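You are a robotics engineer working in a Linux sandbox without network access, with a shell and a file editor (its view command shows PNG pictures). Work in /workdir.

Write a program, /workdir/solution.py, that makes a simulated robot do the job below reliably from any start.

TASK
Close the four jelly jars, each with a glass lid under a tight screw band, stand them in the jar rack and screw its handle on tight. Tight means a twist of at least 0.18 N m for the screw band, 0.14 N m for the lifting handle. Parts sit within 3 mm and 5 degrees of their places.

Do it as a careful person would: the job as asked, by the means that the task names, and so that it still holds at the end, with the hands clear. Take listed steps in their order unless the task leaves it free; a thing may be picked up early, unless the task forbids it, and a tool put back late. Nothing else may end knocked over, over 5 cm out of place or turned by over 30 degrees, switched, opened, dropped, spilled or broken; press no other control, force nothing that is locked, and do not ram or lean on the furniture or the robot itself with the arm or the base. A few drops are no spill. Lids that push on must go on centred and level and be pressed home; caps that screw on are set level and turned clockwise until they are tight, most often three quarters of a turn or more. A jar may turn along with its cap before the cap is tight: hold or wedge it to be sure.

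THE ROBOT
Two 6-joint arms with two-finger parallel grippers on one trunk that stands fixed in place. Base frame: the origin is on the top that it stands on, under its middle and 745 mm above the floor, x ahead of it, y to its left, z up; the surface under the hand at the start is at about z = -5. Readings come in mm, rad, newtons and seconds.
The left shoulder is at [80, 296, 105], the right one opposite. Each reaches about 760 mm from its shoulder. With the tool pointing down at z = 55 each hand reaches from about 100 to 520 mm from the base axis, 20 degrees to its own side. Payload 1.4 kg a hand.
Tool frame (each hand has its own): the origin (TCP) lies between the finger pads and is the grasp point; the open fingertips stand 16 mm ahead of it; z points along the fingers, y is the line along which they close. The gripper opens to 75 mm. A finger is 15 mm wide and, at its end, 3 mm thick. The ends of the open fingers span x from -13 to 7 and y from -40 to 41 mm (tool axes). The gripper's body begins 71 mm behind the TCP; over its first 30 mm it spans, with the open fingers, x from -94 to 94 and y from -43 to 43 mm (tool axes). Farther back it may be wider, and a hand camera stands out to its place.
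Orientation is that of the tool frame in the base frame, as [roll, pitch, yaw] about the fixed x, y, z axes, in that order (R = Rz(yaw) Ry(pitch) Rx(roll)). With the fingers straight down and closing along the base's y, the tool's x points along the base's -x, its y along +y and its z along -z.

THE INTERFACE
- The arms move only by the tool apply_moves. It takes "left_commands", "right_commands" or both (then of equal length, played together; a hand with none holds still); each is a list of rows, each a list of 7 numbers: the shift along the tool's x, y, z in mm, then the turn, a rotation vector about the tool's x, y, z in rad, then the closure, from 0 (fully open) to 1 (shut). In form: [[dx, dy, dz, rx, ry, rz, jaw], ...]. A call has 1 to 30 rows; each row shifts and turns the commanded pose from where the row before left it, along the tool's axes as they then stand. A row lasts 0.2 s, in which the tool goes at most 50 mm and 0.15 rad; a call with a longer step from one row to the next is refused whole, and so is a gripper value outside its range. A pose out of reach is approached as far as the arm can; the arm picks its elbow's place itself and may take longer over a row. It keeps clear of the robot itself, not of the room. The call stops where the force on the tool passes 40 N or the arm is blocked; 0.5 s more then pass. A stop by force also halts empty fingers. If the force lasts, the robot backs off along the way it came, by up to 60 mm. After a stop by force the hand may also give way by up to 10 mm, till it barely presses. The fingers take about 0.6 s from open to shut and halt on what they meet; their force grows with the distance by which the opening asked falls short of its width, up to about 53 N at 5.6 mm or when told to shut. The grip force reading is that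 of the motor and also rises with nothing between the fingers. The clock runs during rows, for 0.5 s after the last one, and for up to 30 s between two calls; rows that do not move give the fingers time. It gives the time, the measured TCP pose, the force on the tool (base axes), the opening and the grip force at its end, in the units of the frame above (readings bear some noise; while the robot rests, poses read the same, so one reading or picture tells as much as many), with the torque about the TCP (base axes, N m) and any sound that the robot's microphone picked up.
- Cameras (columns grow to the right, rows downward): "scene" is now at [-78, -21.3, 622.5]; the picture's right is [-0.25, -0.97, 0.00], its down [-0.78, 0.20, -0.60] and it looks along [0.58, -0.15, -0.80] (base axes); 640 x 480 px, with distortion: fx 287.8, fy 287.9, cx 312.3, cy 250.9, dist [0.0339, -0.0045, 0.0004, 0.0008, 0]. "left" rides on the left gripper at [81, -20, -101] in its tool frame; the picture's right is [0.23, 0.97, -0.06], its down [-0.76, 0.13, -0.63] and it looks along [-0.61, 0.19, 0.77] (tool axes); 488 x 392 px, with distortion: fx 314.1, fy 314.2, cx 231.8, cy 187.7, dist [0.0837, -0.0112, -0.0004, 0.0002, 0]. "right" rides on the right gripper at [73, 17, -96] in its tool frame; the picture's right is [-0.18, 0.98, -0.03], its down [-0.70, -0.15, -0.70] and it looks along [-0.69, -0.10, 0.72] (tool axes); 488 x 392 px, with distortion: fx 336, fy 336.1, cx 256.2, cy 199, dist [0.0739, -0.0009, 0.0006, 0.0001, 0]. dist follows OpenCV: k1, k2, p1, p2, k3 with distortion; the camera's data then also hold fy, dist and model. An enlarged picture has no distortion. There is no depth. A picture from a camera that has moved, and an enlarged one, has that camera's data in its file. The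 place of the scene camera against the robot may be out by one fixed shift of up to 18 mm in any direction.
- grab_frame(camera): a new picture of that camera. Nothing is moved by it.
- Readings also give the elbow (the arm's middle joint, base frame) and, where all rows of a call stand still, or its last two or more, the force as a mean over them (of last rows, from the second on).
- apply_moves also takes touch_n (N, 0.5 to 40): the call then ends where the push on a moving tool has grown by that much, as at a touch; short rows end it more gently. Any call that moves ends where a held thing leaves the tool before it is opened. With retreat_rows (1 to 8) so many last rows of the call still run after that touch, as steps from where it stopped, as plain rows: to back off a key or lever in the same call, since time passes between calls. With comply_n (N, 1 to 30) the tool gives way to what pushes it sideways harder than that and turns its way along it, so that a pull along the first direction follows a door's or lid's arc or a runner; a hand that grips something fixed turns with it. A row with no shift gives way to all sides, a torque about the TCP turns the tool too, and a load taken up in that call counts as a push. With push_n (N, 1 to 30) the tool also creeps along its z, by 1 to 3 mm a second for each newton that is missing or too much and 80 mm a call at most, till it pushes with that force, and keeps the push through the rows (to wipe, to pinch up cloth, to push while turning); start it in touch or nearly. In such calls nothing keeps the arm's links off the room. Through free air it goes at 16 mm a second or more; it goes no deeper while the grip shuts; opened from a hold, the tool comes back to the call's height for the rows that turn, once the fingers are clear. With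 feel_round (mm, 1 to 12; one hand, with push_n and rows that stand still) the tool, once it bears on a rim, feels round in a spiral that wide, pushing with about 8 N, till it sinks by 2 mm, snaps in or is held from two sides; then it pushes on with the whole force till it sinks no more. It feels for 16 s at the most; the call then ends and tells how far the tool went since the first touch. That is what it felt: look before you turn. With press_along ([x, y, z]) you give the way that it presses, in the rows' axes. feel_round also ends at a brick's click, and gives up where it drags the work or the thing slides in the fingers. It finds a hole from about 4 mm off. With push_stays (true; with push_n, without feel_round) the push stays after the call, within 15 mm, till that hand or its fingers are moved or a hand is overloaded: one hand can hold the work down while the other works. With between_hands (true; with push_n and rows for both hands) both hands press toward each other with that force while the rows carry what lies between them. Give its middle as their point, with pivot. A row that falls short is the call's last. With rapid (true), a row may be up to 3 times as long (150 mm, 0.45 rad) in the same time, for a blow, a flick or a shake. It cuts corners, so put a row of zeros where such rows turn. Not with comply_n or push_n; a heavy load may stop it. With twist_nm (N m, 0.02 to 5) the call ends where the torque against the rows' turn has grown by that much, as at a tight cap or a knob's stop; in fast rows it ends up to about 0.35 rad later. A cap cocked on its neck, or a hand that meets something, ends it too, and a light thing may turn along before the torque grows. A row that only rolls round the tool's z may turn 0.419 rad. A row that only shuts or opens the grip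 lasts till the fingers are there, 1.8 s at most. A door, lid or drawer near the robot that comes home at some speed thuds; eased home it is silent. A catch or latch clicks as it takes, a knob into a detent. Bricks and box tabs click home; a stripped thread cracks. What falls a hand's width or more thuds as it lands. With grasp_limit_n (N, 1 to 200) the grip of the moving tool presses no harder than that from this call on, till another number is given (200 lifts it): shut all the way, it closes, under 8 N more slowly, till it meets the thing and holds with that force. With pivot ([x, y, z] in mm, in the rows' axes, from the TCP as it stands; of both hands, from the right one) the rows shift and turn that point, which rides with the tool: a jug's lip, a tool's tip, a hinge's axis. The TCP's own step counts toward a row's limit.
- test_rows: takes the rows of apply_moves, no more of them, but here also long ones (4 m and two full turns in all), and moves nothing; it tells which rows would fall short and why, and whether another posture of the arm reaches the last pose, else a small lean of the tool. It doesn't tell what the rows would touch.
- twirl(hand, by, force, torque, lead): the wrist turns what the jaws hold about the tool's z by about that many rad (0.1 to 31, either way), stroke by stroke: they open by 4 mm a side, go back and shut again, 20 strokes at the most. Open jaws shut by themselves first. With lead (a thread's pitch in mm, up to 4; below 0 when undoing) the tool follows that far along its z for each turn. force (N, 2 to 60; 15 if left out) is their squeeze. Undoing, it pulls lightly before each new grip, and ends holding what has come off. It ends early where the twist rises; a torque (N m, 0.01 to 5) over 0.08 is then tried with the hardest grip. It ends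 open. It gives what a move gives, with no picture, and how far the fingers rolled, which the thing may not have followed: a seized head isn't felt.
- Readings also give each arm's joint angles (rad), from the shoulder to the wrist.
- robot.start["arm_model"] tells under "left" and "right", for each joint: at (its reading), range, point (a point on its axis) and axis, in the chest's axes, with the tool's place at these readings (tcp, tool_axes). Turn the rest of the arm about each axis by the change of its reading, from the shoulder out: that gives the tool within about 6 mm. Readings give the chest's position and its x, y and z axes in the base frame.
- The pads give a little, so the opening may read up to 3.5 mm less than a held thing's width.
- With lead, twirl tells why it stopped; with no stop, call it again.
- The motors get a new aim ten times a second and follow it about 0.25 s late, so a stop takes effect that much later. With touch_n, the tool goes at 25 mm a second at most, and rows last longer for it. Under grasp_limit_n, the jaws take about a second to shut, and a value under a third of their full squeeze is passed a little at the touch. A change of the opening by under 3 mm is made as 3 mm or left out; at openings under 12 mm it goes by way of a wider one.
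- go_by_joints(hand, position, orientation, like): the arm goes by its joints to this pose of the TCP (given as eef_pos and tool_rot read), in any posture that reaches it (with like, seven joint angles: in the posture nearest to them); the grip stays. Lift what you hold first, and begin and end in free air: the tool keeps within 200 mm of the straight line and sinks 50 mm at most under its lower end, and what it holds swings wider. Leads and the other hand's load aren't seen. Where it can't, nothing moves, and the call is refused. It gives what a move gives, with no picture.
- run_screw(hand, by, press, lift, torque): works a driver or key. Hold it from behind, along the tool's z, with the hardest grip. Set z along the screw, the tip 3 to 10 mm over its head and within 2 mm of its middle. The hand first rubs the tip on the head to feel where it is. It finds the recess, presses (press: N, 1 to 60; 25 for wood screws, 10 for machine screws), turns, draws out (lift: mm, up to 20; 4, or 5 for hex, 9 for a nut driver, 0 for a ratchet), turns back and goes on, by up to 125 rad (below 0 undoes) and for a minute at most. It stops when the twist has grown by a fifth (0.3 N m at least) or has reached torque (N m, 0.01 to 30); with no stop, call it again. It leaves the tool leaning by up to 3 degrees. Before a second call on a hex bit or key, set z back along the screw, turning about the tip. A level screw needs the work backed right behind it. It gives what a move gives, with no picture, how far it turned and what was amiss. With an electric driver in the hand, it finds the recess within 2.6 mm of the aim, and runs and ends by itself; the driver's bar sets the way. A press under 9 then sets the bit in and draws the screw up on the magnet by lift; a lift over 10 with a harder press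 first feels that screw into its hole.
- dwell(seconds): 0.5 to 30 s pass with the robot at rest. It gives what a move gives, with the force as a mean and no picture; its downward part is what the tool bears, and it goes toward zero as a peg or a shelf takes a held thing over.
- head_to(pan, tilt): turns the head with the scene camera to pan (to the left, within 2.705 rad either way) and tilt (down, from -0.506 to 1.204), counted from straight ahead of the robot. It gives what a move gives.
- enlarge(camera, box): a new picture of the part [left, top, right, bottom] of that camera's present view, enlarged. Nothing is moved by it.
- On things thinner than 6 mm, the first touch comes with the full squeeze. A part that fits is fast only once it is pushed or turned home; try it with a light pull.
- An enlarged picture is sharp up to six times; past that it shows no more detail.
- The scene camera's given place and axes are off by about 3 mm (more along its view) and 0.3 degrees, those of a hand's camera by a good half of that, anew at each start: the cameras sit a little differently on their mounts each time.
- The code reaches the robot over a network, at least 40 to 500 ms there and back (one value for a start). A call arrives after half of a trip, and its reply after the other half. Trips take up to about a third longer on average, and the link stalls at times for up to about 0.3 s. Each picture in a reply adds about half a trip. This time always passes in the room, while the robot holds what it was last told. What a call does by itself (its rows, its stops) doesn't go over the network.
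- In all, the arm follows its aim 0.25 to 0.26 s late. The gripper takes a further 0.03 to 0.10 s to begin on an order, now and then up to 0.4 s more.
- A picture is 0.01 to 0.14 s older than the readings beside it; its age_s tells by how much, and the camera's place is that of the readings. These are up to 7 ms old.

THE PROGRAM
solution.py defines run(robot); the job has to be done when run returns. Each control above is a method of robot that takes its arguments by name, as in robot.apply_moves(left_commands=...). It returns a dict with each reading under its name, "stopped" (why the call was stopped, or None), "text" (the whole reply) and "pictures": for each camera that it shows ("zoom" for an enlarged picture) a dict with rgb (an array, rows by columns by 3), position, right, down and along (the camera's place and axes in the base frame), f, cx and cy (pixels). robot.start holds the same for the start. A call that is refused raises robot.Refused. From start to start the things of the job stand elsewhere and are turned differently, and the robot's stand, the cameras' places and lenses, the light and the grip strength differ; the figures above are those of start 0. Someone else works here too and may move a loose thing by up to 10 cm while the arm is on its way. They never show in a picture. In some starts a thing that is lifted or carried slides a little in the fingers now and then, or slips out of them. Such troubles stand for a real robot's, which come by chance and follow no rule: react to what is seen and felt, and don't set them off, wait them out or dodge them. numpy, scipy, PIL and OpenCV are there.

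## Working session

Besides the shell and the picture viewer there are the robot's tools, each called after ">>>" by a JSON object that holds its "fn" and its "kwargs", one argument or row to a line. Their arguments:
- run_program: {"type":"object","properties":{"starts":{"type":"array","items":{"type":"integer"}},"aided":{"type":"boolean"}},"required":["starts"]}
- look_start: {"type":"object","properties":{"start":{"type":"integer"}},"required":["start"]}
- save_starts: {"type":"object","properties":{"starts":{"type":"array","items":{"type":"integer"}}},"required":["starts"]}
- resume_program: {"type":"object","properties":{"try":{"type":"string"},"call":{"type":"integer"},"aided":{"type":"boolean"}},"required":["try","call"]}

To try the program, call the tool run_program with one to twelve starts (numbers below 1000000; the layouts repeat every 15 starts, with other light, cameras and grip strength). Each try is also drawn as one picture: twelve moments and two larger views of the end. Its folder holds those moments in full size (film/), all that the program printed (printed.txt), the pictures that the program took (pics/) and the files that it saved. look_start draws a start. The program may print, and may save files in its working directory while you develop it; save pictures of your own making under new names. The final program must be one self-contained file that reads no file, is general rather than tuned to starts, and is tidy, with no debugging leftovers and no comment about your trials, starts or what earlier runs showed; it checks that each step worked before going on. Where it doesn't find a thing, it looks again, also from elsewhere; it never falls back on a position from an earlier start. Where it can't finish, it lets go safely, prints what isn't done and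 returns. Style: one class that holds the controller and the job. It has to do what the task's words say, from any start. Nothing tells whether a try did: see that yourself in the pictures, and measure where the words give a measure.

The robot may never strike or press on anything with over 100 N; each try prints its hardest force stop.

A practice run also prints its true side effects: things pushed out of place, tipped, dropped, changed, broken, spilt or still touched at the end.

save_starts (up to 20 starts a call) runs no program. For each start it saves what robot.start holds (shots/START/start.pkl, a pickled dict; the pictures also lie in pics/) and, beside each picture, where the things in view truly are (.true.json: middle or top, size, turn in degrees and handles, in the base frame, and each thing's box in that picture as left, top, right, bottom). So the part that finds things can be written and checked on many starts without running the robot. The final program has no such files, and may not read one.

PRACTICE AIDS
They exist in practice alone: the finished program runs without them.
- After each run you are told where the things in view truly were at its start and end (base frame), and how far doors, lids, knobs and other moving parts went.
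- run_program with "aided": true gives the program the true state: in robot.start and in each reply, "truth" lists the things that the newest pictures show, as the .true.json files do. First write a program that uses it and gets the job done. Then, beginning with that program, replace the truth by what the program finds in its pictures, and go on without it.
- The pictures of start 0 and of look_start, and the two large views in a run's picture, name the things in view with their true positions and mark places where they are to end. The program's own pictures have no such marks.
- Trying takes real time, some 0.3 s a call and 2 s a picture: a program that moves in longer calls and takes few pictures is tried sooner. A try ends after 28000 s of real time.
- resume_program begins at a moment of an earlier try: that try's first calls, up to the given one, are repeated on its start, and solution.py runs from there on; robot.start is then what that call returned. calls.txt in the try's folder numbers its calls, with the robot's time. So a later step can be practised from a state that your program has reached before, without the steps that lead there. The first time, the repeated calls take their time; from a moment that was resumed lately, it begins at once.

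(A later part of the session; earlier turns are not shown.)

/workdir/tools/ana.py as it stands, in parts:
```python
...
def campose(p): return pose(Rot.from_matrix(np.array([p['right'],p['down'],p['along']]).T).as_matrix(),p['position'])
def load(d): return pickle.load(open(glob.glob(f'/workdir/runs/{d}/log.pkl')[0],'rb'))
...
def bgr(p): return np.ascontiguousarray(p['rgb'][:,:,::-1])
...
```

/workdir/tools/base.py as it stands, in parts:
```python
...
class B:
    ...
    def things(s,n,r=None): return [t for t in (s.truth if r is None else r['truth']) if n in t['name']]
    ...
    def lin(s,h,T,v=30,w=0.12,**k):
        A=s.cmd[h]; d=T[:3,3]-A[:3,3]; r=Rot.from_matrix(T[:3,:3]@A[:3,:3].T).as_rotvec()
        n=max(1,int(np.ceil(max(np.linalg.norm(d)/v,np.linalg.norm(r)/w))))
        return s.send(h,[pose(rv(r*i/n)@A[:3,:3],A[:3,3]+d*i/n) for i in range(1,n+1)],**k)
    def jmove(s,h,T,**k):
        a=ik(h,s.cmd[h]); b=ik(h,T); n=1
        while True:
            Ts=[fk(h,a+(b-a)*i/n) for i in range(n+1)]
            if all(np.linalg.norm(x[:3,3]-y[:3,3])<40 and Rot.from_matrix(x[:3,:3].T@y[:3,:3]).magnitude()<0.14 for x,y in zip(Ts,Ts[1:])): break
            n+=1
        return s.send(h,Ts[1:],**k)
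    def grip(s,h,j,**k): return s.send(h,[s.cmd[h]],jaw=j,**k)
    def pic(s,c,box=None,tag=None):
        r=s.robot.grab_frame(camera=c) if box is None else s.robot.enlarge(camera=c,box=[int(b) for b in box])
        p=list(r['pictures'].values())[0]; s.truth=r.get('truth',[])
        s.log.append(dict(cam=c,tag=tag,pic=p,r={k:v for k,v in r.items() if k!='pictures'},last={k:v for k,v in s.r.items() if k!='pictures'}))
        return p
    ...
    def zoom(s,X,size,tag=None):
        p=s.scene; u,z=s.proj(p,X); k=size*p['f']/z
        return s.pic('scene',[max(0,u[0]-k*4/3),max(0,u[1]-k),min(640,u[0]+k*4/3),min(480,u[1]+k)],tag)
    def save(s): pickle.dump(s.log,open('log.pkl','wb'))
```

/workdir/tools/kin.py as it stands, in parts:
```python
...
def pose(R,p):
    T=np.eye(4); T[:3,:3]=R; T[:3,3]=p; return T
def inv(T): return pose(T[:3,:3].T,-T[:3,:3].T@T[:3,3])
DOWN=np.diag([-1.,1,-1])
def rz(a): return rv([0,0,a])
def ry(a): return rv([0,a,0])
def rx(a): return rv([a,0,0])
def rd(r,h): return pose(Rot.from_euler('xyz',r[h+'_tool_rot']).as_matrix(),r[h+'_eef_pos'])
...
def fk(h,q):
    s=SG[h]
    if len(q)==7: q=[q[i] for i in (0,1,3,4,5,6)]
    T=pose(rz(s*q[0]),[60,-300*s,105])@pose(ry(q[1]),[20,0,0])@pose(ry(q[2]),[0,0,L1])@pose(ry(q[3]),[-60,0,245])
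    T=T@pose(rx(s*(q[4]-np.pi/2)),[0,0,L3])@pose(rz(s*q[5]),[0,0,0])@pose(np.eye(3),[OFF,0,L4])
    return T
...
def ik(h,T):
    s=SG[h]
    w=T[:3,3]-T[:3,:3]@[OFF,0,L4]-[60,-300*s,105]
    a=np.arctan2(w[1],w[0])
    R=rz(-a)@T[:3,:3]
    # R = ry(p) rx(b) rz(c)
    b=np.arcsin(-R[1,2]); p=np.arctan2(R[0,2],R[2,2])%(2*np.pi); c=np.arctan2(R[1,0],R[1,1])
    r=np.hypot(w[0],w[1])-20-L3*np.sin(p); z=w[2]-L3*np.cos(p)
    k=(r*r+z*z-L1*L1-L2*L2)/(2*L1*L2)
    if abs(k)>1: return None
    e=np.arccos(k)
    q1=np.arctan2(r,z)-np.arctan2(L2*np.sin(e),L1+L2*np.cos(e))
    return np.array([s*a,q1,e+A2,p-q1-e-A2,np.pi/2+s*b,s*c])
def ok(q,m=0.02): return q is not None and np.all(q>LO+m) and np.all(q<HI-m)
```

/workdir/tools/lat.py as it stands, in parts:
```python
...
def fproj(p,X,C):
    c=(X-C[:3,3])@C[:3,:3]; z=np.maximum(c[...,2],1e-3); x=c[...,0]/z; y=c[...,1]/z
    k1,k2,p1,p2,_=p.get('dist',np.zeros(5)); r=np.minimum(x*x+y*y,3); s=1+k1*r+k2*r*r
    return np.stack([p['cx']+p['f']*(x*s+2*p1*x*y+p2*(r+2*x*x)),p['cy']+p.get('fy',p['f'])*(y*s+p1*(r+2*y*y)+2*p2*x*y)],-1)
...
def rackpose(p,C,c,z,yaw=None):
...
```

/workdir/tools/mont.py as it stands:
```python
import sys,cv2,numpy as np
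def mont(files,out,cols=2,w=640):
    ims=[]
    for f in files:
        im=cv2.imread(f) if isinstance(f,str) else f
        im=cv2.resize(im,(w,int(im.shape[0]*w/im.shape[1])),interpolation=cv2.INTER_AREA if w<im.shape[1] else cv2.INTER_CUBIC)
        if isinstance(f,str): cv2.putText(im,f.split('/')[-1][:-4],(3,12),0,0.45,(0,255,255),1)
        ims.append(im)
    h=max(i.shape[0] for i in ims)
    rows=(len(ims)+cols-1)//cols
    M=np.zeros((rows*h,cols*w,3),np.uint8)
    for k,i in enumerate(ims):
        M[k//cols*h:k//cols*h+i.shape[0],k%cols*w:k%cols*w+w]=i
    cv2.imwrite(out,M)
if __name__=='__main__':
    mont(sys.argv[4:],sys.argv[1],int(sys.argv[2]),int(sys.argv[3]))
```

View /workdir/tmp/a.png

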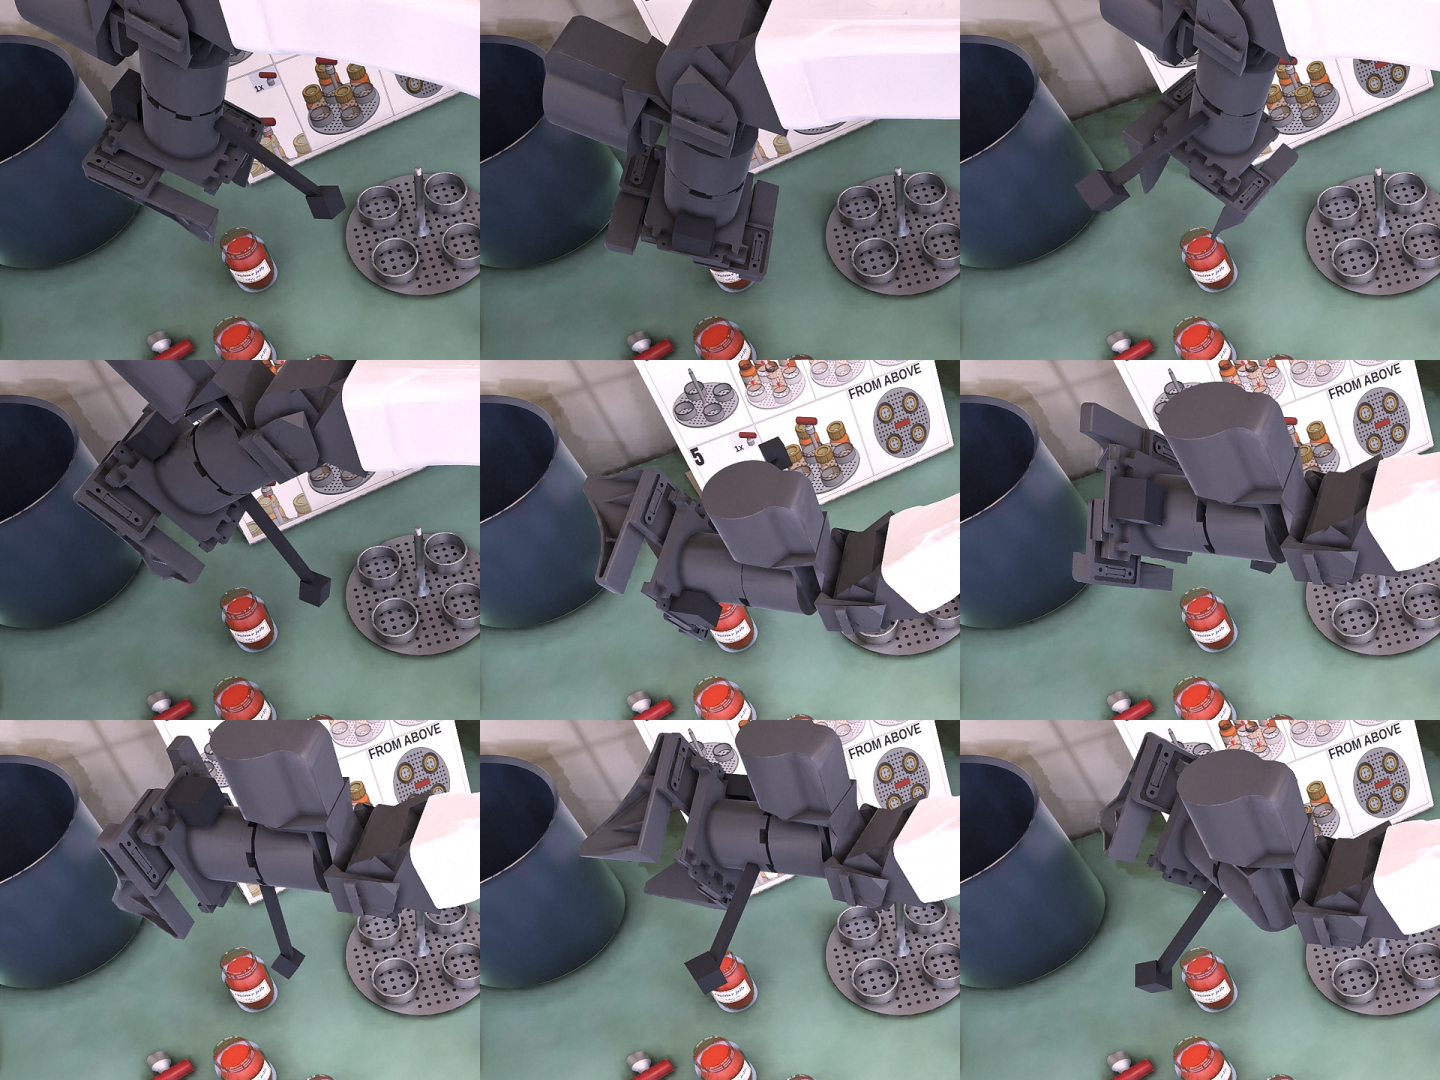

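```bash
cd /workdir; python3 - <<'EOF'
import sys; sys.path.insert(0,'tools')
from lat import *
L=load('006_start4')
OFFS=np.radians([0.38,-0.52,0.54,3.26,0.26,3.4]); SH=np.array([16,-3,-8.])
p=L[0]['pic']; C=campose(p); W=pose(rz(np.radians(81)),[352,-196,3]); r=rackpose(p,C,[352,-196],3,np.radians(81)); Ct=W@inv(r[0]); print(Ct[:3,3]-C[:3,3])
xs=np.arange(-130,130,2.);ys=np.arange(-90,90,2.);zs=np.arange(-180,30,2.)
G=np.stack(np.meshgrid(xs,ys,zs,indexing='ij'),-1); miss=np.zeros(G.shape[:3])
for e in L[2:]:
    T=fk('right',ik('right',rd(e['last'],'right'))+OFFS); T[:3,3]+=SH
    im=cv2.GaussianBlur(e['pic']['rgb'],(0,0),.8).astype(float)
    m=(im[...,1]<im[...,0]+5)&(im.max(2)<150)&(im[...,0]<im[...,1]+30)
    m=cv2.dilate(m.astype(np.uint8),np.ones((3,3)))
    u=fproj(e['pic'],G@T[:3,:3].T+T[:3,3],Ct).round().astype(int); ins=(u[...,0]>=0)&(u[...,0]<im.shape[1])&(u[...,1]>=0)&(u[...,1]<im.shape[0])
    miss+=ins&(m[np.clip(u[...,1],0,im.shape[0]-1),np.clip(u[...,0],0,im.shape[1]-1)]==0)
V=miss<1
for z in range(16,-180,-8):
    k=np.argmin(abs(zs-z)); o=[]
    for sel in (G[:,:,k,1]<0,G[:,:,k,1]>=0):
        P=G[:,:,k][V[:,:,k]&sel&(G[:,:,k,0]<35)]
        o.append((P.min(0)[:2].astype(int).tolist(),P.max(0)[:2].astype(int).tolist()) if len(P) else None)
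    print(z,o)
ims=[]
for a,(A,B) in ((1,(xs,zs)),(0,(ys,zs))):
    im=np.clip(V.sum(a).T*8+60*V.any(a).T,0,255).astype(np.uint8); im=cv2.cvtColor(cv2.resize(im,None,fx=5,fy=5,interpolation=0),cv2.COLOR_GRAY2BGR)
    for v in range(-180,140,20):
        x=int((v-A[0])*2.5); y=int((v-B[0])*2.5)
        cv2.line(im,(x,0),(x,999),(0,90,0)); cv2.line(im,(0,y),(999,y),(0,90,0)); cv2.putText(im,str(v),(x,10),0,.35,(0,255,255)); cv2.putText(im,str(v),(0,y),0,.35,(0,255,255))
    ims.append(im)
cv2.imwrite('tmp/a.png',np.hstack(ims))
EOF
```

```text
[ 7.14  3.29 -9.49]
16 [None, None]
8 [([-8, -40], [8, -40]), ([-6, 38], [6, 40])]
0 [([-18, -42], [8, -38]), ([-12, 38], [8, 44])]
-8 [([-46, -44], [10, -20]), ([-24, 38], [6, 46])]
-16 [([-58, -48], [8, -24]), ([-32, 36], [10, 50])]
-24 [([-64, -50], [8, -26]), ([-40, 36], [10, 54])]
-32 [([-62, -52], [8, -10]), ([-52, 38], [10, 56])]
-40 [([-84, -56], [10, -2]), ([-72, 0], [10, 60])]
-48 [([-90, -60], [12, -2]), ([-88, 0], [12, 62])]
-56 [([-94, -62], [12, -2]), ([-90, 0], [10, 64])]
-64 [([-92, -64], [8, -2]), ([-92, 0], [2, 64])]
-72 [([-92, -60], [12, -2]), ([-92, 0], [6, 60])]
-80 [([-96, -54], [10, -2]), ([-96, 0], [6, 58])]
-88 [([-96, -52], [2, -2]), ([-96, 0], [0, 46])]
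-96 [([-102, -44], [-12, -2]), ([-96, 0], [-12, 38])]
-104 [([-106, -44], [2, -2]), ([-98, 0], [-12, 38])]
-112 [([-80, -40], [30, -2]), ([-92, 0], [34, 38])]
-120 [([-84, -32], [-6, -2]), ([-76, 0], [34, 32])]
-128 [([-110, -50], [-14, -2]), ([-76, 0], [-10, 32])]
-136 [([-114, -50], [-14, -2]), ([-84, 0], [-14, 32])]
-144 [([-114, -48], [-16, -2]), ([-112, 0], [-14, 32])]
-152 [([-110, -44], [-16, -2]), ([-110, 0], [-14, 30])]
-160 [([-96, -42], [-16, -2]), ([-76, 0], [-14, 30])]
-168 [([-98, -44], [-16, -2]), ([-74, 0], [-14, 32])]
-176 [([-90, -48], [-16, -2]), ([-76, 0], [-16, 30])]
```

View /workdir/tmp/a.png

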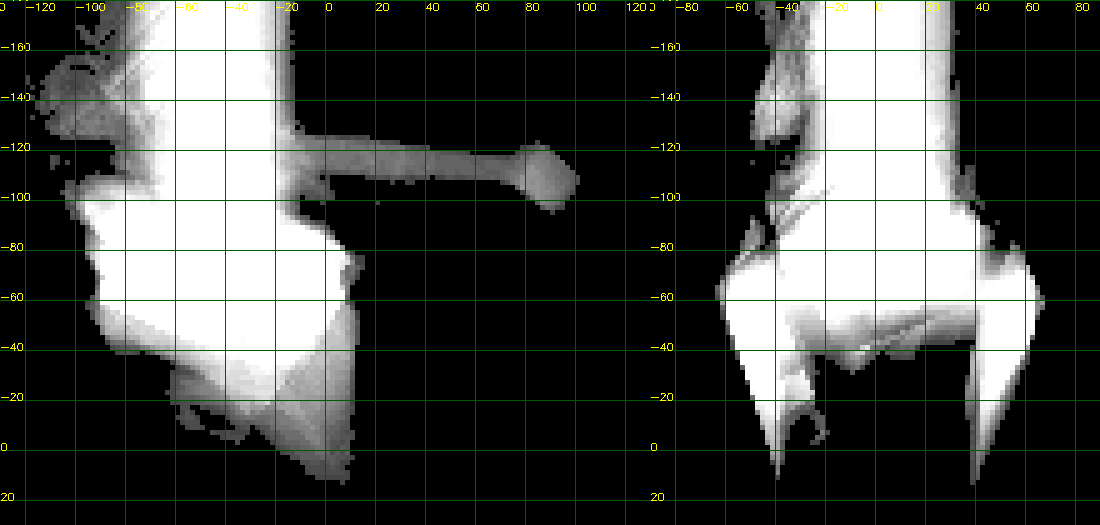

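```bash
cd /workdir
cat > tools/base2.py <<'EOF'
OFFS=np.radians([0.38,-0.52,0.54,3.26,0.26,3.4]); SH=np.array([16,-3,-8.]); h='right'
def tc(T):
    q=ik('right',pose(T[:3,:3],T[:3,3]-SH))
    assert q is not None and ok(q-OFFS,0),(q,T)
    return fk('right',q-OFFS)
def true(r):
    T=fk(h,ik(h,rd(r,h))+OFFS); T[:3,3]+=SH; return T
def at(p,tilt=0,yaw=0):
    return pose(rz(np.arctan2(p[1]+300,p[0]-60))@ry(-tilt)@rz(yaw)@DOWN,p)
def st(b,name):
    r=b.r; print(name,r['t'],true(r)[:3,3],'F',r.get(h+'_mean force',r[h+'_contact_force']),'T',r[h+'_wrist_torque'],'g',r[h+'_grip_width'],r[h+'_grip_force'],r['stopped'],[l for l in r['text'].split('\n') if not l.startswith(('left','right','chest','head','t:'))])
def hz(b,X,size,tag):
    p=b.robot.start['pictures'][h]; M=inv(rd(b.robot.start,h))@campose(p); c=(inv(true(b.r)@M)@np.r_[X,1])[:3]
    u=np.array([p['cx'],p['cy']])+p['f']*c[:2]/c[2]; k=size*p['f']/c[2]
    return b.pic(h,[max(0,u[0]-k*1.245),max(0,u[1]-k),min(488,u[0]+k*1.245),min(392,u[1]+k)],tag)
def tr(b,*names):
    for n in names:
        for t in b.things(n): print('    ',t['name'],t['centre'],t['yaw'],t['tilt'],t['foot_top_z'],{k:v for k,v in t.items() if k not in('name','centre','yaw','tilt','foot_top_z','size')})
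EOF
cat > tmp/e4.py <<'EOF'
def run(robot):
    b=B(robot); b.scene=robot.start['pictures']['scene']
    b.lin('left',pose(rz(.6)@ry(-.3)@DOWN,[300,480,190]))
    b.lin(h,pose(ry(-.4)@DOWN,[400,-300,210]))
    lid=np.array([245,-423,0.]); band=np.array([423,-416,0.]); jar=np.array([167,6,0.]); rack=np.array([352,-196,0.]); han=np.array([313,178,0.])
    Z=lambda z:np.array([0,0,z])
    for tilt,yaw in ((.3,0),(.3,1.5),(.3,-1.5),(.9,0)):
        b.jmove(h,tc(at(rack+Z(165),tilt,yaw))); b.pic(h,tag='rack'); hz(b,rack+Z(125),25,'post')
    b.jmove(h,tc(at(han+Z(150),.7,0))); hz(b,han+Z(10),45,'handle')
    b.jmove(h,tc(at(jar+Z(170),.3,0)))
    for z,tilt,yaw in ((135,0,0),(110,0,1.2),(110,0,-1.2),(105,.6,0)):
        b.jmove(h,tc(at(jar+Z(z),tilt,yaw))); hz(b,jar+Z(50),65,'jar');  hz(b,jar+Z(76),32,'jartop')
    b.jmove(h,tc(at(jar+Z(170),.3,0)))
    for P,n,gz in ((band,'band',20),(lid,'lid',20)):
        b.jmove(h,tc(at(P+Z(170),.3,0)))
        for z,tilt,yaw in ((90,0,0),(45,0,1.2),(45,0,-1.2),(40,.6,0),(45,0,0)):
            b.jmove(h,tc(at(P+Z(z),tilt,yaw))); hz(b,P+Z(10),36,n)
        b.lin(h,tc(at(P+Z(gz))),v=6); st(b,'down'); b.pic(h,tag='pre')
        b.grip(h,1,grasp_limit_n=20); st(b,'grip'); b.pic(h,tag='held'); tr(b,n)
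        b.lin(h,tc(at(P+Z(130)))); st(b,'up'); b.pic(h,tag='held'); tr(b,n)
        b.jmove(h,tc(at(P+Z(200),.5)))
        Q=np.array([200,-60,330.]); T=pose(rz(1.1)@ry(-1.6)@DOWN@rx(-.8),Q)
        b.jmove(h,tc(T)); b.zoom(Q,45,'under')
        T=pose(rz(1.)@ry(-2.2)@DOWN@rx(-1.),Q)
        b.jmove(h,tc(T)); b.zoom(Q,45,'under')
        b.jmove(h,tc(at(P+Z(200),.5))); b.jmove(h,tc(at(P+Z(60))))
        if n=='band':
            b.lin(h,tc(at(P+Z(gz))),v=6); b.grip(h,0); b.lin(h,tc(at(P+Z(100))))
    b.save()
EOF
cat tools/kin.py tools/base.py tools/base2.py tmp/e4.py > solution.py; python3 - <<'EOF'
exec(open('/workdir/solution.py').read())
Q=np.array([200,-60,330.])
for R in (rz(1.1)@ry(-1.6)@DOWN@rx(-.8),rz(1.)@ry(-2.2)@DOWN@rx(-1.)): print(R[:,2],ik(h,tc(pose(R,Q))))
tc(at([313,178,150],.7));tc(at([167,6,135],0))
EOF
```

```text
[-0.32  0.95  0.02] [ 0.44 -0.57  2.22 -0.31  0.11  0.1 ]Traceback (most recent call last):
  File "<stdin>", line 3, in <module>
  File "<string>", line 89, in tc
AssertionError: (array([ 0.42, -0.06,  2.36,  3.69,  0.34,  1.33]), array([[  0.32,  -0.82,  -0.47, 200.  ],
       [  0.5 ,  -0.28,   0.82, -60.  ],
       [ -0.81,  -0.5 ,   0.32, 330.  ],
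       [  0.  ,   0.  ,   0.  ,   1.  ]]))
```

>>> {"fn": "run_program", "kwargs": {
  "starts": [4],
  "aided": true
}}

```text
start 4: the program crashed; ended at 62 s after 50 calls; force stops 0; side effects: jr band2 is still touched; picture: runs/007_start4/film.png
truly, at the start (base frame, mm): jar rack middle [352.0, -196.0, 64.0], turned 81.0 degrees; quince jelly jar middle [167.0, 6.0, 40.0], turned 95.0 degrees; quince jelly jar middle [255.0, 80.0, 40.0], turned -70.0 degrees; glass lid middle [405.0, -698.0, 6.0], turned 39.0 degrees; quince jelly jar middle [194.0, 138.0, 40.0], turned 60.0 degrees; glass lid middle [197.0, -525.0, 6.0], turned -144.0 degrees; quince jelly jar middle [379.0, 42.0, 40.0], turned -95.0 degrees; screw band middle [267.0, -675.0, 9.0], turned -45.0 degrees; screw band middle [400.0, -504.0, 9.0], turned 6.0 degrees; screw band middle [423.0, -416.0, 9.0], turned -167.0 degrees; screw band middle [171.0, -607.0, 9.0], turned -3.0 degrees; lifting handle middle [313.0, 178.0, 9.0], turned -77.0 degrees; water bath pot middle [634.0, 276.0, 90.0], turned -112.0 degrees; leaflet middle [671.0, -186.0, 131.0], turned -82.0 degrees; copper preserving pan middle [682.0, -627.0, 52.0], turned -54.0 degrees
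truly, at the end (base frame, mm): jar rack middle [352.0, -196.0, 64.0], turned 81.0 degrees; quince jelly jar middle [167.0, 6.0, 40.0], turned 95.0 degrees; glass lid middle [145.0, -406.0, 6.0], turned 29.0 degrees; quince jelly jar middle [255.0, 80.0, 40.0], turned -70.0 degrees; quince jelly jar middle [194.0, 138.0, 40.0], turned 60.0 degrees; glass lid middle [197.0, -525.0, 6.0], turned -144.0 degrees; quince jelly jar middle [379.0, 42.0, 40.0], turned -95.0 degrees; glass lid middle [245.0, -423.0, 6.0], turned -113.0 degrees; screw band middle [400.0, -504.0, 9.0], turned 6.0 degrees; screw band middle [195.0, -47.0, 333.0], turned 20.0 degrees; screw band middle [171.0, -607.0, 9.0], turned -3.0 degrees; lifting handle middle [313.0, 178.0, 9.0], turned -77.0 degrees; water bath pot middle [634.0, 276.0, 90.0], turned -112.0 degrees
down 52.5 [ 423.32 -416.4    21.19] F [-0.4, -0.8, 1.1] T [0.01, 0.0, 0.01] g 74.9 0.1 None []
grip 55.0 [ 422.94 -416.5    19.77] F [0.41, -0.37, 0.33] T [0.0, 0.01, 0.0] g 50.8 16.2 None []
     screw band [267.0, -675.0, 9.0] -45.0 0 [-1.0, 20.0] {}
     screw band [400.0, -504.0, 9.0] 6.0 0 [-1.0, 20.0] {}
     screw band [423.0, -417.0, 9.0] -167.0 0 [-1.0, 20.0] {}
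     screw band [171.0, -607.0, 9.0] -3.0 0 [-1.0, 20.0] {}
up 56.5 [ 424.06 -416.13  129.41] F [-3.6, 1.1, -1.6] T [-0.03, -0.04, -0.01] g 50.8 16.1 None []
     screw band [267.0, -675.0, 9.0] -45.0 0 [-1.0, 20.0] {}
     screw band [400.0, -504.0, 9.0] 6.0 0 [-1.0, 20.0] {}
     screw band [424.0, -417.0, 118.0] -167.0 0 [108.0, 129.0] {}
     screw band [171.0, -607.0, 9.0] -3.0 0 [-1.0, 20.0] {}
Traceback (most recent call last):
  File "solution.py", line 128, in run
    b.jmove(h,tc(T)); b.zoom(Q,45,'under')
              ~~^^^
  File "solution.py", line 89, in tc
    assert q is not None and ok(q-OFFS,0),(q,T)
           ^^^^^^^^^^^^^^^^^^^^^^^^^^^^^^
AssertionError: (array([ 0.42, -0.06,  2.36,  3.69,  0.34,  1.33]), array([[  0.32,  -0.82,  -0.47, 200.  ],
       [  0.5 ,  -0.28,   0.82, -60.  ],
       [ -0.81,  -0.5 ,   0.32, 330.  ],
       [  0.  ,   0.  ,   0.  ,   1.  ]]))
```

```bash
cd /workdir; python3 - <<'EOF'
import sys; sys.path.insert(0,'tools')
from ana import *
L=load('007_start4'); print([(i,e['tag']) for i,e in enumerate(L)])
mont([bgr(L[i]['pic']) for i in (1,7,9,15,16,20,21,24,25,26,30,31,34,35,36,8)],'tmp/a.png',4,440)
EOF
```

```text
Traceback (most recent call last):
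  File "<stdin>", line 3, in <module>
  File "/workdir/tools/ana.py", line 8, in load
    def load(d): return pickle.load(open(glob.glob(f'/workdir/runs/{d}/log.pkl')[0],'rb'))
                                         ~~~~~~~~~~~~~~~~~~~~~~~~~~~~~~~~~~~~~~~^^^
IndexError: list index out of range
```

View /workdir/tmp/a.png

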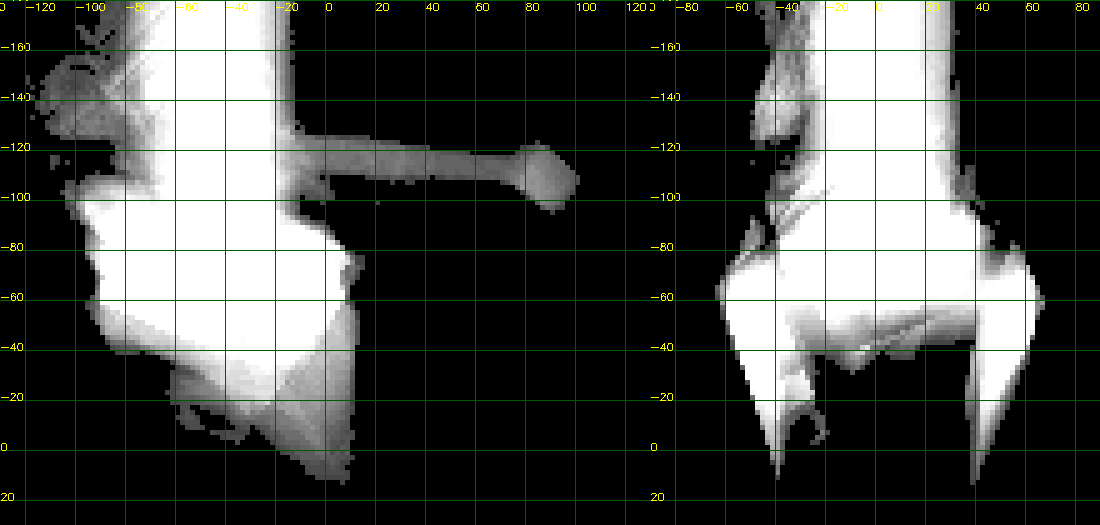

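```bash
cd /workdir; sed -i 's/p=np.arctan2(R\[0,2\],R\[2,2\])%(2\*np.pi)/p=(np.arctan2(R[0,2],R[2,2])+1)%(2*np.pi)-1/' tools/kin.py
sed -i 's/rz(1.)@ry(-2.2)@DOWN@rx(-1.)/rz(.6)@ry(-2.4)@DOWN@rx(-1.1)/; s/Q=np.array(\[200,-60,330.\])/Q=np.array([200,-40,400.])/' tmp/e4.py
cat tools/kin.py tools/base.py tools/base2.py tmp/e4.py > solution.py; python3 - <<'EOF'
exec(open('/workdir/solution.py').read())
Q=np.array([200,-40,400.])
for R in (rz(1.1)@ry(-1.6)@DOWN@rx(-.8),rz(.6)@ry(-2.4)@DOWN@rx(-1.1)): print(R[:,2],ik(h,tc(pose(R,Q))))
EOF
```

```text
[-0.32  0.95  0.02] [ 0.52 -0.46  1.86  0.01  0.2   0.02]
[-0.25  0.91  0.33] [ 0.58 -0.61  2.39 -1.11  0.46 -0.05]
```

>>> {"fn": "run_program", "kwargs": {
  "starts": [4],
  "aided": true
}}

```text
start 4: the program ran to its end; ended at 112 s after 81 calls; force stops 0; side effects: jr lid3 is still touched; picture: runs/008_start4/film.png
truly, at the start (base frame, mm): jar rack middle [352.0, -196.0, 64.0], turned 81.0 degrees; quince jelly jar middle [167.0, 6.0, 40.0], turned 95.0 degrees; quince jelly jar middle [255.0, 80.0, 40.0], turned -70.0 degrees; glass lid middle [405.0, -698.0, 6.0], turned 39.0 degrees; quince jelly jar middle [194.0, 138.0, 40.0], turned 60.0 degrees; glass lid middle [197.0, -525.0, 6.0], turned -144.0 degrees; quince jelly jar middle [379.0, 42.0, 40.0], turned -95.0 degrees; screw band middle [267.0, -675.0, 9.0], turned -45.0 degrees; screw band middle [400.0, -504.0, 9.0], turned 6.0 degrees; screw band middle [423.0, -416.0, 9.0], turned -167.0 degrees; screw band middle [171.0, -607.0, 9.0], turned -3.0 degrees; lifting handle middle [313.0, 178.0, 9.0], turned -77.0 degrees; water bath pot middle [634.0, 276.0, 90.0], turned -112.0 degrees; leaflet middle [671.0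, -186.0, 131.0], turned -82.0 degrees; copper preserving pan middle [682.0, -627.0, 52.0], turned -54.0 degrees
truly, at the end (base frame, mm): jar rack middle [352.0, -196.0, 64.0], turned 81.0 degrees; quince jelly jar middle [167.0, 6.0, 40.0], turned 95.0 degrees; glass lid middle [145.0, -406.0, 6.0], turned 29.0 degrees; quince jelly jar middle [255.0, 80.0, 40.0], turned -70.0 degrees; quince jelly jar middle [194.0, 138.0, 40.0], turned 60.0 degrees; glass lid middle [197.0, -525.0, 6.0], turned -144.0 degrees; quince jelly jar middle [379.0, 42.0, 40.0], turned -95.0 degrees; glass lid middle [245.0, -423.0, 47.0], turned -114.0 degrees; screw band middle [267.0, -675.0, 9.0], turned -45.0 degrees; screw band middle [400.0, -504.0, 9.0], turned 6.0 degrees; screw band middle [395.0, -365.0, 9.0], turned -163.0 degrees; screw band middle [171.0, -607.0, 9.0], turned -3.0 degrees; lifting handle middle [313.0, 178.0, 9.0], turned -77.0 degrees; water bath pot middle [634.0, 276.0, 90.0], turned -112.0 degrees
down 52.3 [ 423.23 -416.58   21.41] F [-0.5, -0.6, 1.1] T [0.0, 0.0, 0.0] g 74.9 0.1 None []
grip 57.8 [ 423.11 -416.1    20.39] F [0.63, -0.4, 0.25] T [0.0, 0.01, 0.01] g 0.0 45.3 None []
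     screw band [267.0, -675.0, 9.0] -45.0 0 [-1.0, 20.0] {}
     screw band [400.0, -504.0, 9.0] 6.0 0 [-1.0, 20.0] {}
     screw band [395.0, -365.0, 9.0] -163.0 0 [-1.0, 20.0] {}
     screw band [171.0, -607.0, 9.0] -3.0 0 [-1.0, 20.0] {}
up 59.3 [ 423.83 -415.53  130.22] F [-4.4, 1.2, -1.7] T [-0.03, -0.04, 0.03] g 0.0 45.2 None []
     screw band [267.0, -675.0, 9.0] -45.0 0 [-1.0, 20.0] {}
     screw band [400.0, -504.0, 9.0] 6.0 0 [-1.0, 20.0] {}
     screw band [395.0, -365.0, 9.0] -163.0 0 [-1.0, 20.0] {}
     screw band [171.0, -607.0, 9.0] -3.0 0 [-1.0, 20.0] {}
down 93.2 [ 245.34 -423.63   19.21] F [-0.5, 0.1, 0.2] T [0.03, -0.03, 0.04] g 74.9 0.0 None []
grip 96.3 [ 245.52 -423.35   18.91] F [-0.39, 0.1, 0.13] T [-0.01, 0.0, 0.0] g 41.0 16.0 None []
     glass lid [145.0, -406.0, 6.0] 29.0 0 [-1.0, 14.0] {}
     glass lid [405.0, -698.0, 6.0] 39.0 0 [-1.0, 14.0] {}
     glass lid [197.0, -525.0, 6.0] -144.0 0 [-1.0, 14.0] {}
     glass lid [246.0, -423.0, 6.0] -114.0 0 [-1.0, 14.0] {}
up 97.8 [ 245.77 -423.57  128.31] F [0.2, 0.4, -1.7] T [-0.04, -0.02, -0.02] g 41.0 16.0 None []
     glass lid [145.0, -406.0, 6.0] 29.0 0 [-1.0, 14.0] {}
     glass lid [405.0, -698.0, 6.0] 39.0 0 [-1.0, 14.0] {}
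     glass lid [197.0, -525.0, 6.0] -144.0 0 [-1.0, 14.0] {}
     glass lid [246.0, -423.0, 115.0] -114.0 0 [108.0, 123.0] {}
```

```bash
cd /workdir; rm tmp/a.png; python3 - <<'EOF'
import sys; sys.path.insert(0,'tools')
from ana import *
L=load('008_start4'); print([(i,e['tag']) for i,e in enumerate(L)])
mont([bgr(L[i]['pic']) for i in (1,7,9,15,16,20,21,24,25,26,30,31,34,35,36,8)],'tmp/a.png',4,440)
EOF
```

```text
[(0, 'rack'), (1, 'post'), (2, 'rack'), (3, 'post'), (4, 'rack'), (5, 'post'), (6, 'rack'), (7, 'post'), (8, 'handle'), (9, 'jar'), (10, 'jartop'), (11, 'jar'), (12, 'jartop'), (13, 'jar'), (14, 'jartop'), (15, 'jar'), (16, 'jartop'), (17, 'band'), (18, 'band'), (19, 'band'), (20, 'band'), (21, 'band'), (22, 'pre'), (23, 'held'), (24, 'held'), (25, 'under'), (26, 'under'), (27, 'lid'), (28, 'lid'), (29, 'lid'), (30, 'lid'), (31, 'lid'), (32, 'pre'), (33, 'held'), (34, 'held'), (35, 'under'), (36, 'under')]
```

View /workdir/tmp/a.png

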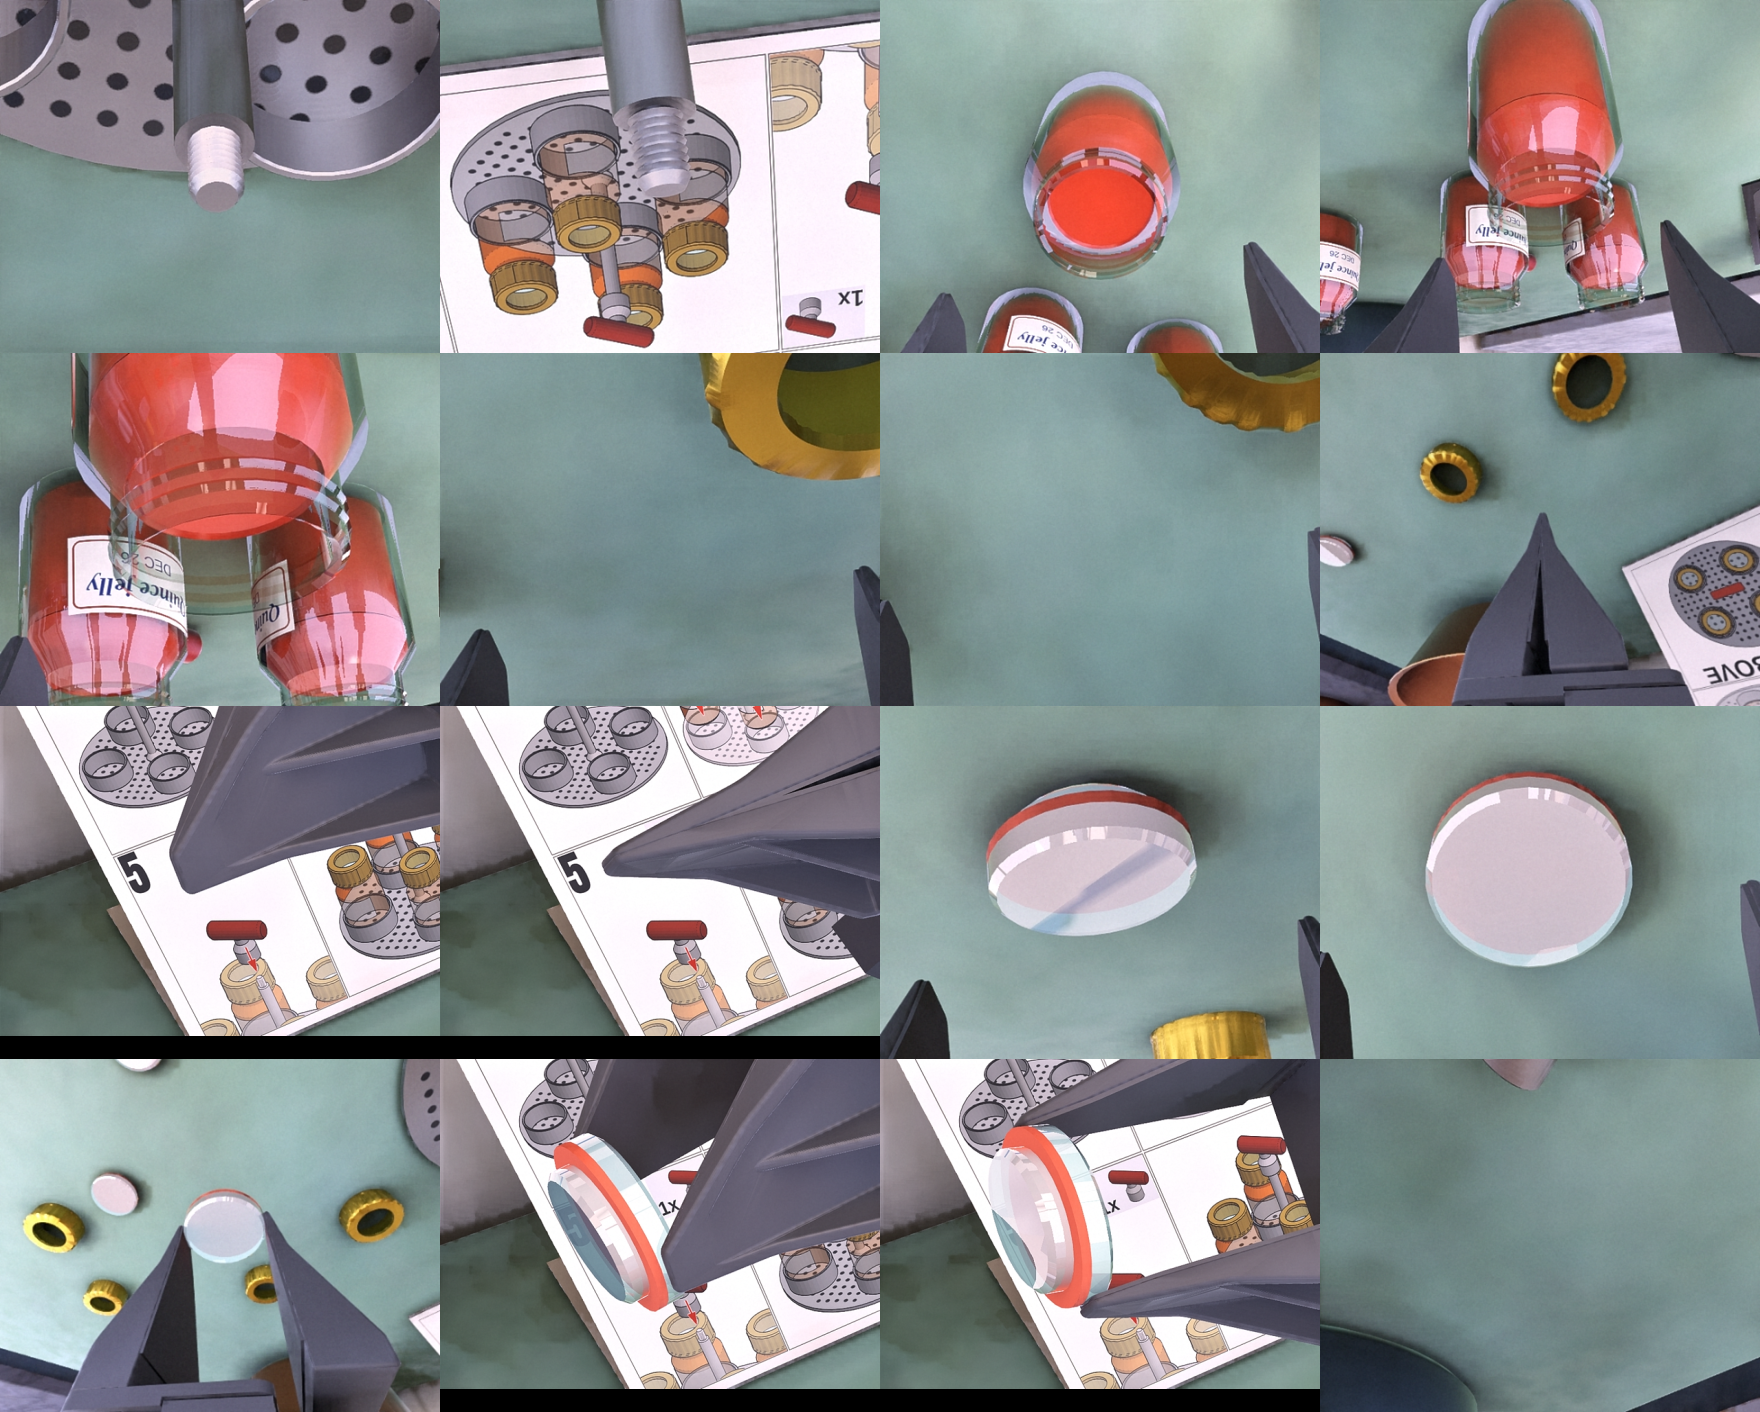

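```bash
cd /workdir
cat > tmp/e5.py <<'EOF'
Z=lambda z:np.array([0,0,z])
def near(b,n,P):
    b.pic(h,tag=n)
    return np.r_[min(b.things(n),key=lambda t:np.hypot(*(t['centre'][:2]-P[:2])))['centre'][:2],0]
def show(b,P,tag=None):
    b.pic(h,tag=tag)
    print('     ',[(t['name'][-4:],t['centre'],t['yaw'],t['tilt'],t['foot_top_z']) for t in b.truth if np.hypot(*(t['centre'][:2]-P[:2]))<45])
def run(robot):
  b=B(robot); b.scene=robot.start['pictures']['scene']
  try:
    b.lin('left',pose(rz(.6)@ry(-.3)@DOWN,[300,480,190]))
    b.lin(h,pose(ry(-.4)@DOWN,[400,-300,210]))
    lid=np.array([245,-423,0.]); band=np.array([423,-416,0.]); jar=np.array([167,6,0.])
    for P,n,gz in ((lid,'lid',18),(band,'band',17)):
        b.jmove(h,tc(at(P+Z(170),.3,0))); b.jmove(h,tc(at(P+Z(60)))); P=near(b,n,P)
        b.jmove(h,tc(at(P+Z(45)))); P=near(b,n,P);b.jmove(h,tc(at(P+Z(45))))
        b.lin(h,tc(at(P+Z(gz))),v=6); b.grip(h,1,grasp_limit_n=200); st(b,'grip')
        b.lin(h,tc(at(P+Z(130)))); st(b,'up'); show(b,P)
        b.jmove(h,tc(at(P+Z(190),.4))); b.jmove(h,tc(at(jar+Z(190),.4)))
        yaw=0 if n=='lid' else 1.8
        b.jmove(h,tc(at(jar+Z(130),0,yaw))); jar=near(b,'jelly',jar)
        b.lin(h,tc(at(jar+Z(116),0,yaw)),v=5); hz(b,jar+Z(85),45,'above')
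        for z in np.arange(104 if n=='lid' else 112,80,-2):
            b.lin(h,tc(at(jar+Z(z),0,yaw))); st(b,f'z{z}')
            if true(b.r)[2,3]-z>3.5: break
        show(b,jar); hz(b,jar+Z(85),45,'on')
        if n=='lid':
            b.grip(h,.25); show(b,jar); b.lin(h,tc(at(jar+Z(130))),v=8); hz(b,jar+Z(85),45,'lidon'); b.jmove(h,tc(at(jar+Z(190),.4)),jaw=0)
            b.jmove(h,tc(at(band+Z(190),.4)))
    for k in range(3):
        for i in range(9):
            yaw-=.4; b.lin(h,tc(at(jar+Z(z),0,yaw))); st(b,'turn')
            if i%3==2: show(b,jar)
        z0=true(b.r)[2,3]; b.lin(h,tc(at(jar+Z(z0),0,yaw)))
        b.grip(h,0); yaw=1.8; b.lin(h,tc(at(jar+Z(z0),0,0)));b.lin(h,tc(at(jar+Z(z0),0,yaw))); b.grip(h,1); z=z0-5-3*k
        b.lin(h,tc(at(jar+Z(z),0,yaw))); st(b,'regrip')
    b.zoom(jar+Z(70),60)
  finally: b.save()
EOF
cat tools/kin.py tools/base.py tools/base2.py tmp/e5.py > solution.py
```

```text
(no output)
```

>>> {"fn": "run_program", "kwargs": {
  "starts": [4],
  "aided": true
}}

```text
start 4: the program ran to its end; ended at 128 s after 109 calls; force stops 0; side effects: jr band2 is still touched; picture: runs/009_start4/film.png
truly, at the start (base frame, mm): jar rack middle [352.0, -196.0, 64.0], turned 81.0 degrees; quince jelly jar middle [167.0, 6.0, 40.0], turned 95.0 degrees; quince jelly jar middle [255.0, 80.0, 40.0], turned -70.0 degrees; glass lid middle [405.0, -698.0, 6.0], turned 39.0 degrees; quince jelly jar middle [194.0, 138.0, 40.0], turned 60.0 degrees; glass lid middle [197.0, -525.0, 6.0], turned -144.0 degrees; quince jelly jar middle [379.0, 42.0, 40.0], turned -95.0 degrees; screw band middle [267.0, -675.0, 9.0], turned -45.0 degrees; screw band middle [400.0, -504.0, 9.0], turned 6.0 degrees; screw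 band middle [423.0, -416.0, 9.0], turned -167.0 degrees; screw band middle [171.0, -607.0, 9.0], turned -3.0 degrees; lifting handle middle [313.0, 178.0, 9.0], turned -77.0 degrees; water bath pot middle [634.0, 276.0, 90.0], turned -112.0 degrees; leaflet middle [671.0, -186.0, 131.0], turned -82.0 degrees; copper preserving pan middle [682.0, -627.0, 52.0], turned -54.0 degrees
truly, at the end (base frame, mm): jar rack middle [352.0, -196.0, 64.0], turned 81.0 degrees; quince jelly jar middle [176.0, 19.0, 42.0], turned 177.0 degrees; quince jelly jar middle [255.0, 80.0, 40.0], turned -70.0 degrees; glass lid middle [405.0, -698.0, 6.0], turned 39.0 degrees; quince jelly jar middle [194.0, 138.0, 40.0], turned 60.0 degrees; glass lid middle [177.0, 13.0, 84.0], turned 53.0 degrees; screw band middle [267.0, -675.0, 9.0], turned -45.0 degrees; screw band middle [177.0, 14.0, 88.0], turned -60.0 degrees; screw band middle [171.0, -607.0, 9.0], turned -3.0 degrees; water bath pot middle [634.0, 276.0, 90.0], turned -112.0 degrees
rn 85.4 [169.48  -0.61 105.04] F [-0.2, -4.2, 5.4] T [0.04, 0.09, 0.02] g 49.7 58.2 None []
turn 86.7 [168.23  -2.02 105.2 ] F [-0.1, -5.0, 6.9] T [0.0, 0.01, 0.06] g 49.7 58.0 None []
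turn 88.1 [164.81  -3.85 105.36] F [1.9, 0.2, 7.9] T [-0.01, -0.03, 0.05] g 49.7 58.5 None []
      [(' jar', [164.0, -11.0, 41.0], 44.0, 3, [-2.0, 83.0]), (' lid', [164.0, -10.0, 83.0], -74.0, 3, [75.0, 92.0]), ('band', [163.0, -9.0, 90.0], 38.0, 7, [75.0, 105.0])]
turn 89.6 [162.72  -1.55 105.48] F [-0.9, -1.3, 7.6] T [0.02, -0.03, 0.07] g 49.7 57.8 None []
turn 91.0 [162.76  -1.35 105.21] F [-0.3, -2.5, 6.3] T [-0.07, -0.04, 0.08] g 49.7 58.1 None []
turn 92.4 [161.48  -0.79 105.1 ] F [0.0, -0.1, 7.6] T [-0.1, -0.08, 0.04] g 49.7 57.8 None []
      [(' jar', [154.0, -7.0, 42.0], 13.0, 6, [-3.0, 87.0]), (' lid', [157.0, -4.0, 84.0], -104.0, 6, [74.0, 94.0]), ('band', [158.0, -3.0, 90.0], -31.0, 6, [76.0, 103.0])]
regrip 104.0 [168.87  -2.58 104.15] F [-2.1, -2.9, 13.8] T [-0.05, 0.07, -0.04] g 49.7 58.6 None []
turn 105.4 [170.67  -2.09 103.35] F [-1.6, -3.2, 10.2] T [-0.01, -0.03, 0.03] g 49.7 58.8 None []
turn 106.8 [171.84  -2.12 102.59] F [-0.3, -4.0, 6.7] T [-0.04, -0.13, 0.07] g 49.7 58.7 None []
turn 108.2 [172.35  -0.92 102.17] F [-0.2, -2.6, 4.7] T [-0.17, -0.24, 0.06] g 49.7 58.8 None []
      [(' jar', [172.0, -13.0, 41.0], 50.0, 3, [-2.0, 83.0]), (' lid', [175.0, -12.0, 83.0], -68.0, 3, [74.0, 92.0]), ('band', [175.0, -13.0, 88.0], -53.0, 3, [76.0, 100.0])]
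turn 109.7 [173.4   -1.43 101.06] F [-0.8, -2.7, 5.7] T [-0.17, -0.25, 0.04] g 49.7 58.7 None []
turn 111.1 [173.2   -1.2  100.68] F [1.2, -2.6, 5.3] T [-0.11, 0.02, 0.08] g 49.7 58.6 None []
turn 112.5 [173.54  -3.55 101.11] F [3.5, 3.1, 10.2] T [-0.19, -0.02, 0.11] g 49.7 58.3 None []
      [(' jar', [170.0, -13.0, 40.0], 49.0, 1, [-2.0, 82.0]), (' lid', [169.0, -12.0, 83.0], -69.0, 1, [74.0, 91.0]), ('band', [169.0, -13.0, 87.0], -121.0, 1, [76.0, 98.0])]
turn 114.0 [173.21  -5.83 101.2 ] F [4.7, 0.6, 12.3] T [-0.21, 0.03, 0.12] g 49.7 58.1 None []
turn 115.5 [171.38  -7.98 101.46] F [4.3, -0.9, 13.7] T [-0.32, -0.06, 0.09] g 49.7 58.5 None []
turn 116.8 [169.13  -8.44 101.45] F [4.0, -3.1, 15.7] T [-0.23, 0.02, 0.1] g 49.7 58.1 None []
      [(' jar', [167.0, -11.0, 42.0], 48.0, 5, [-2.0, 85.0]), (' lid', [164.0, -8.0, 84.0], -69.0, 5, [74.0, 94.0]), ('band', [163.0, -9.0, 87.0], 170.0, 5, [74.0, 101.0])]
regrip 128.2 [174.36  14.23  99.45] F [-0.3, 1.7, 11.2] T [-0.17, -0.01, -0.09] g 50.8 54.9 None []
```

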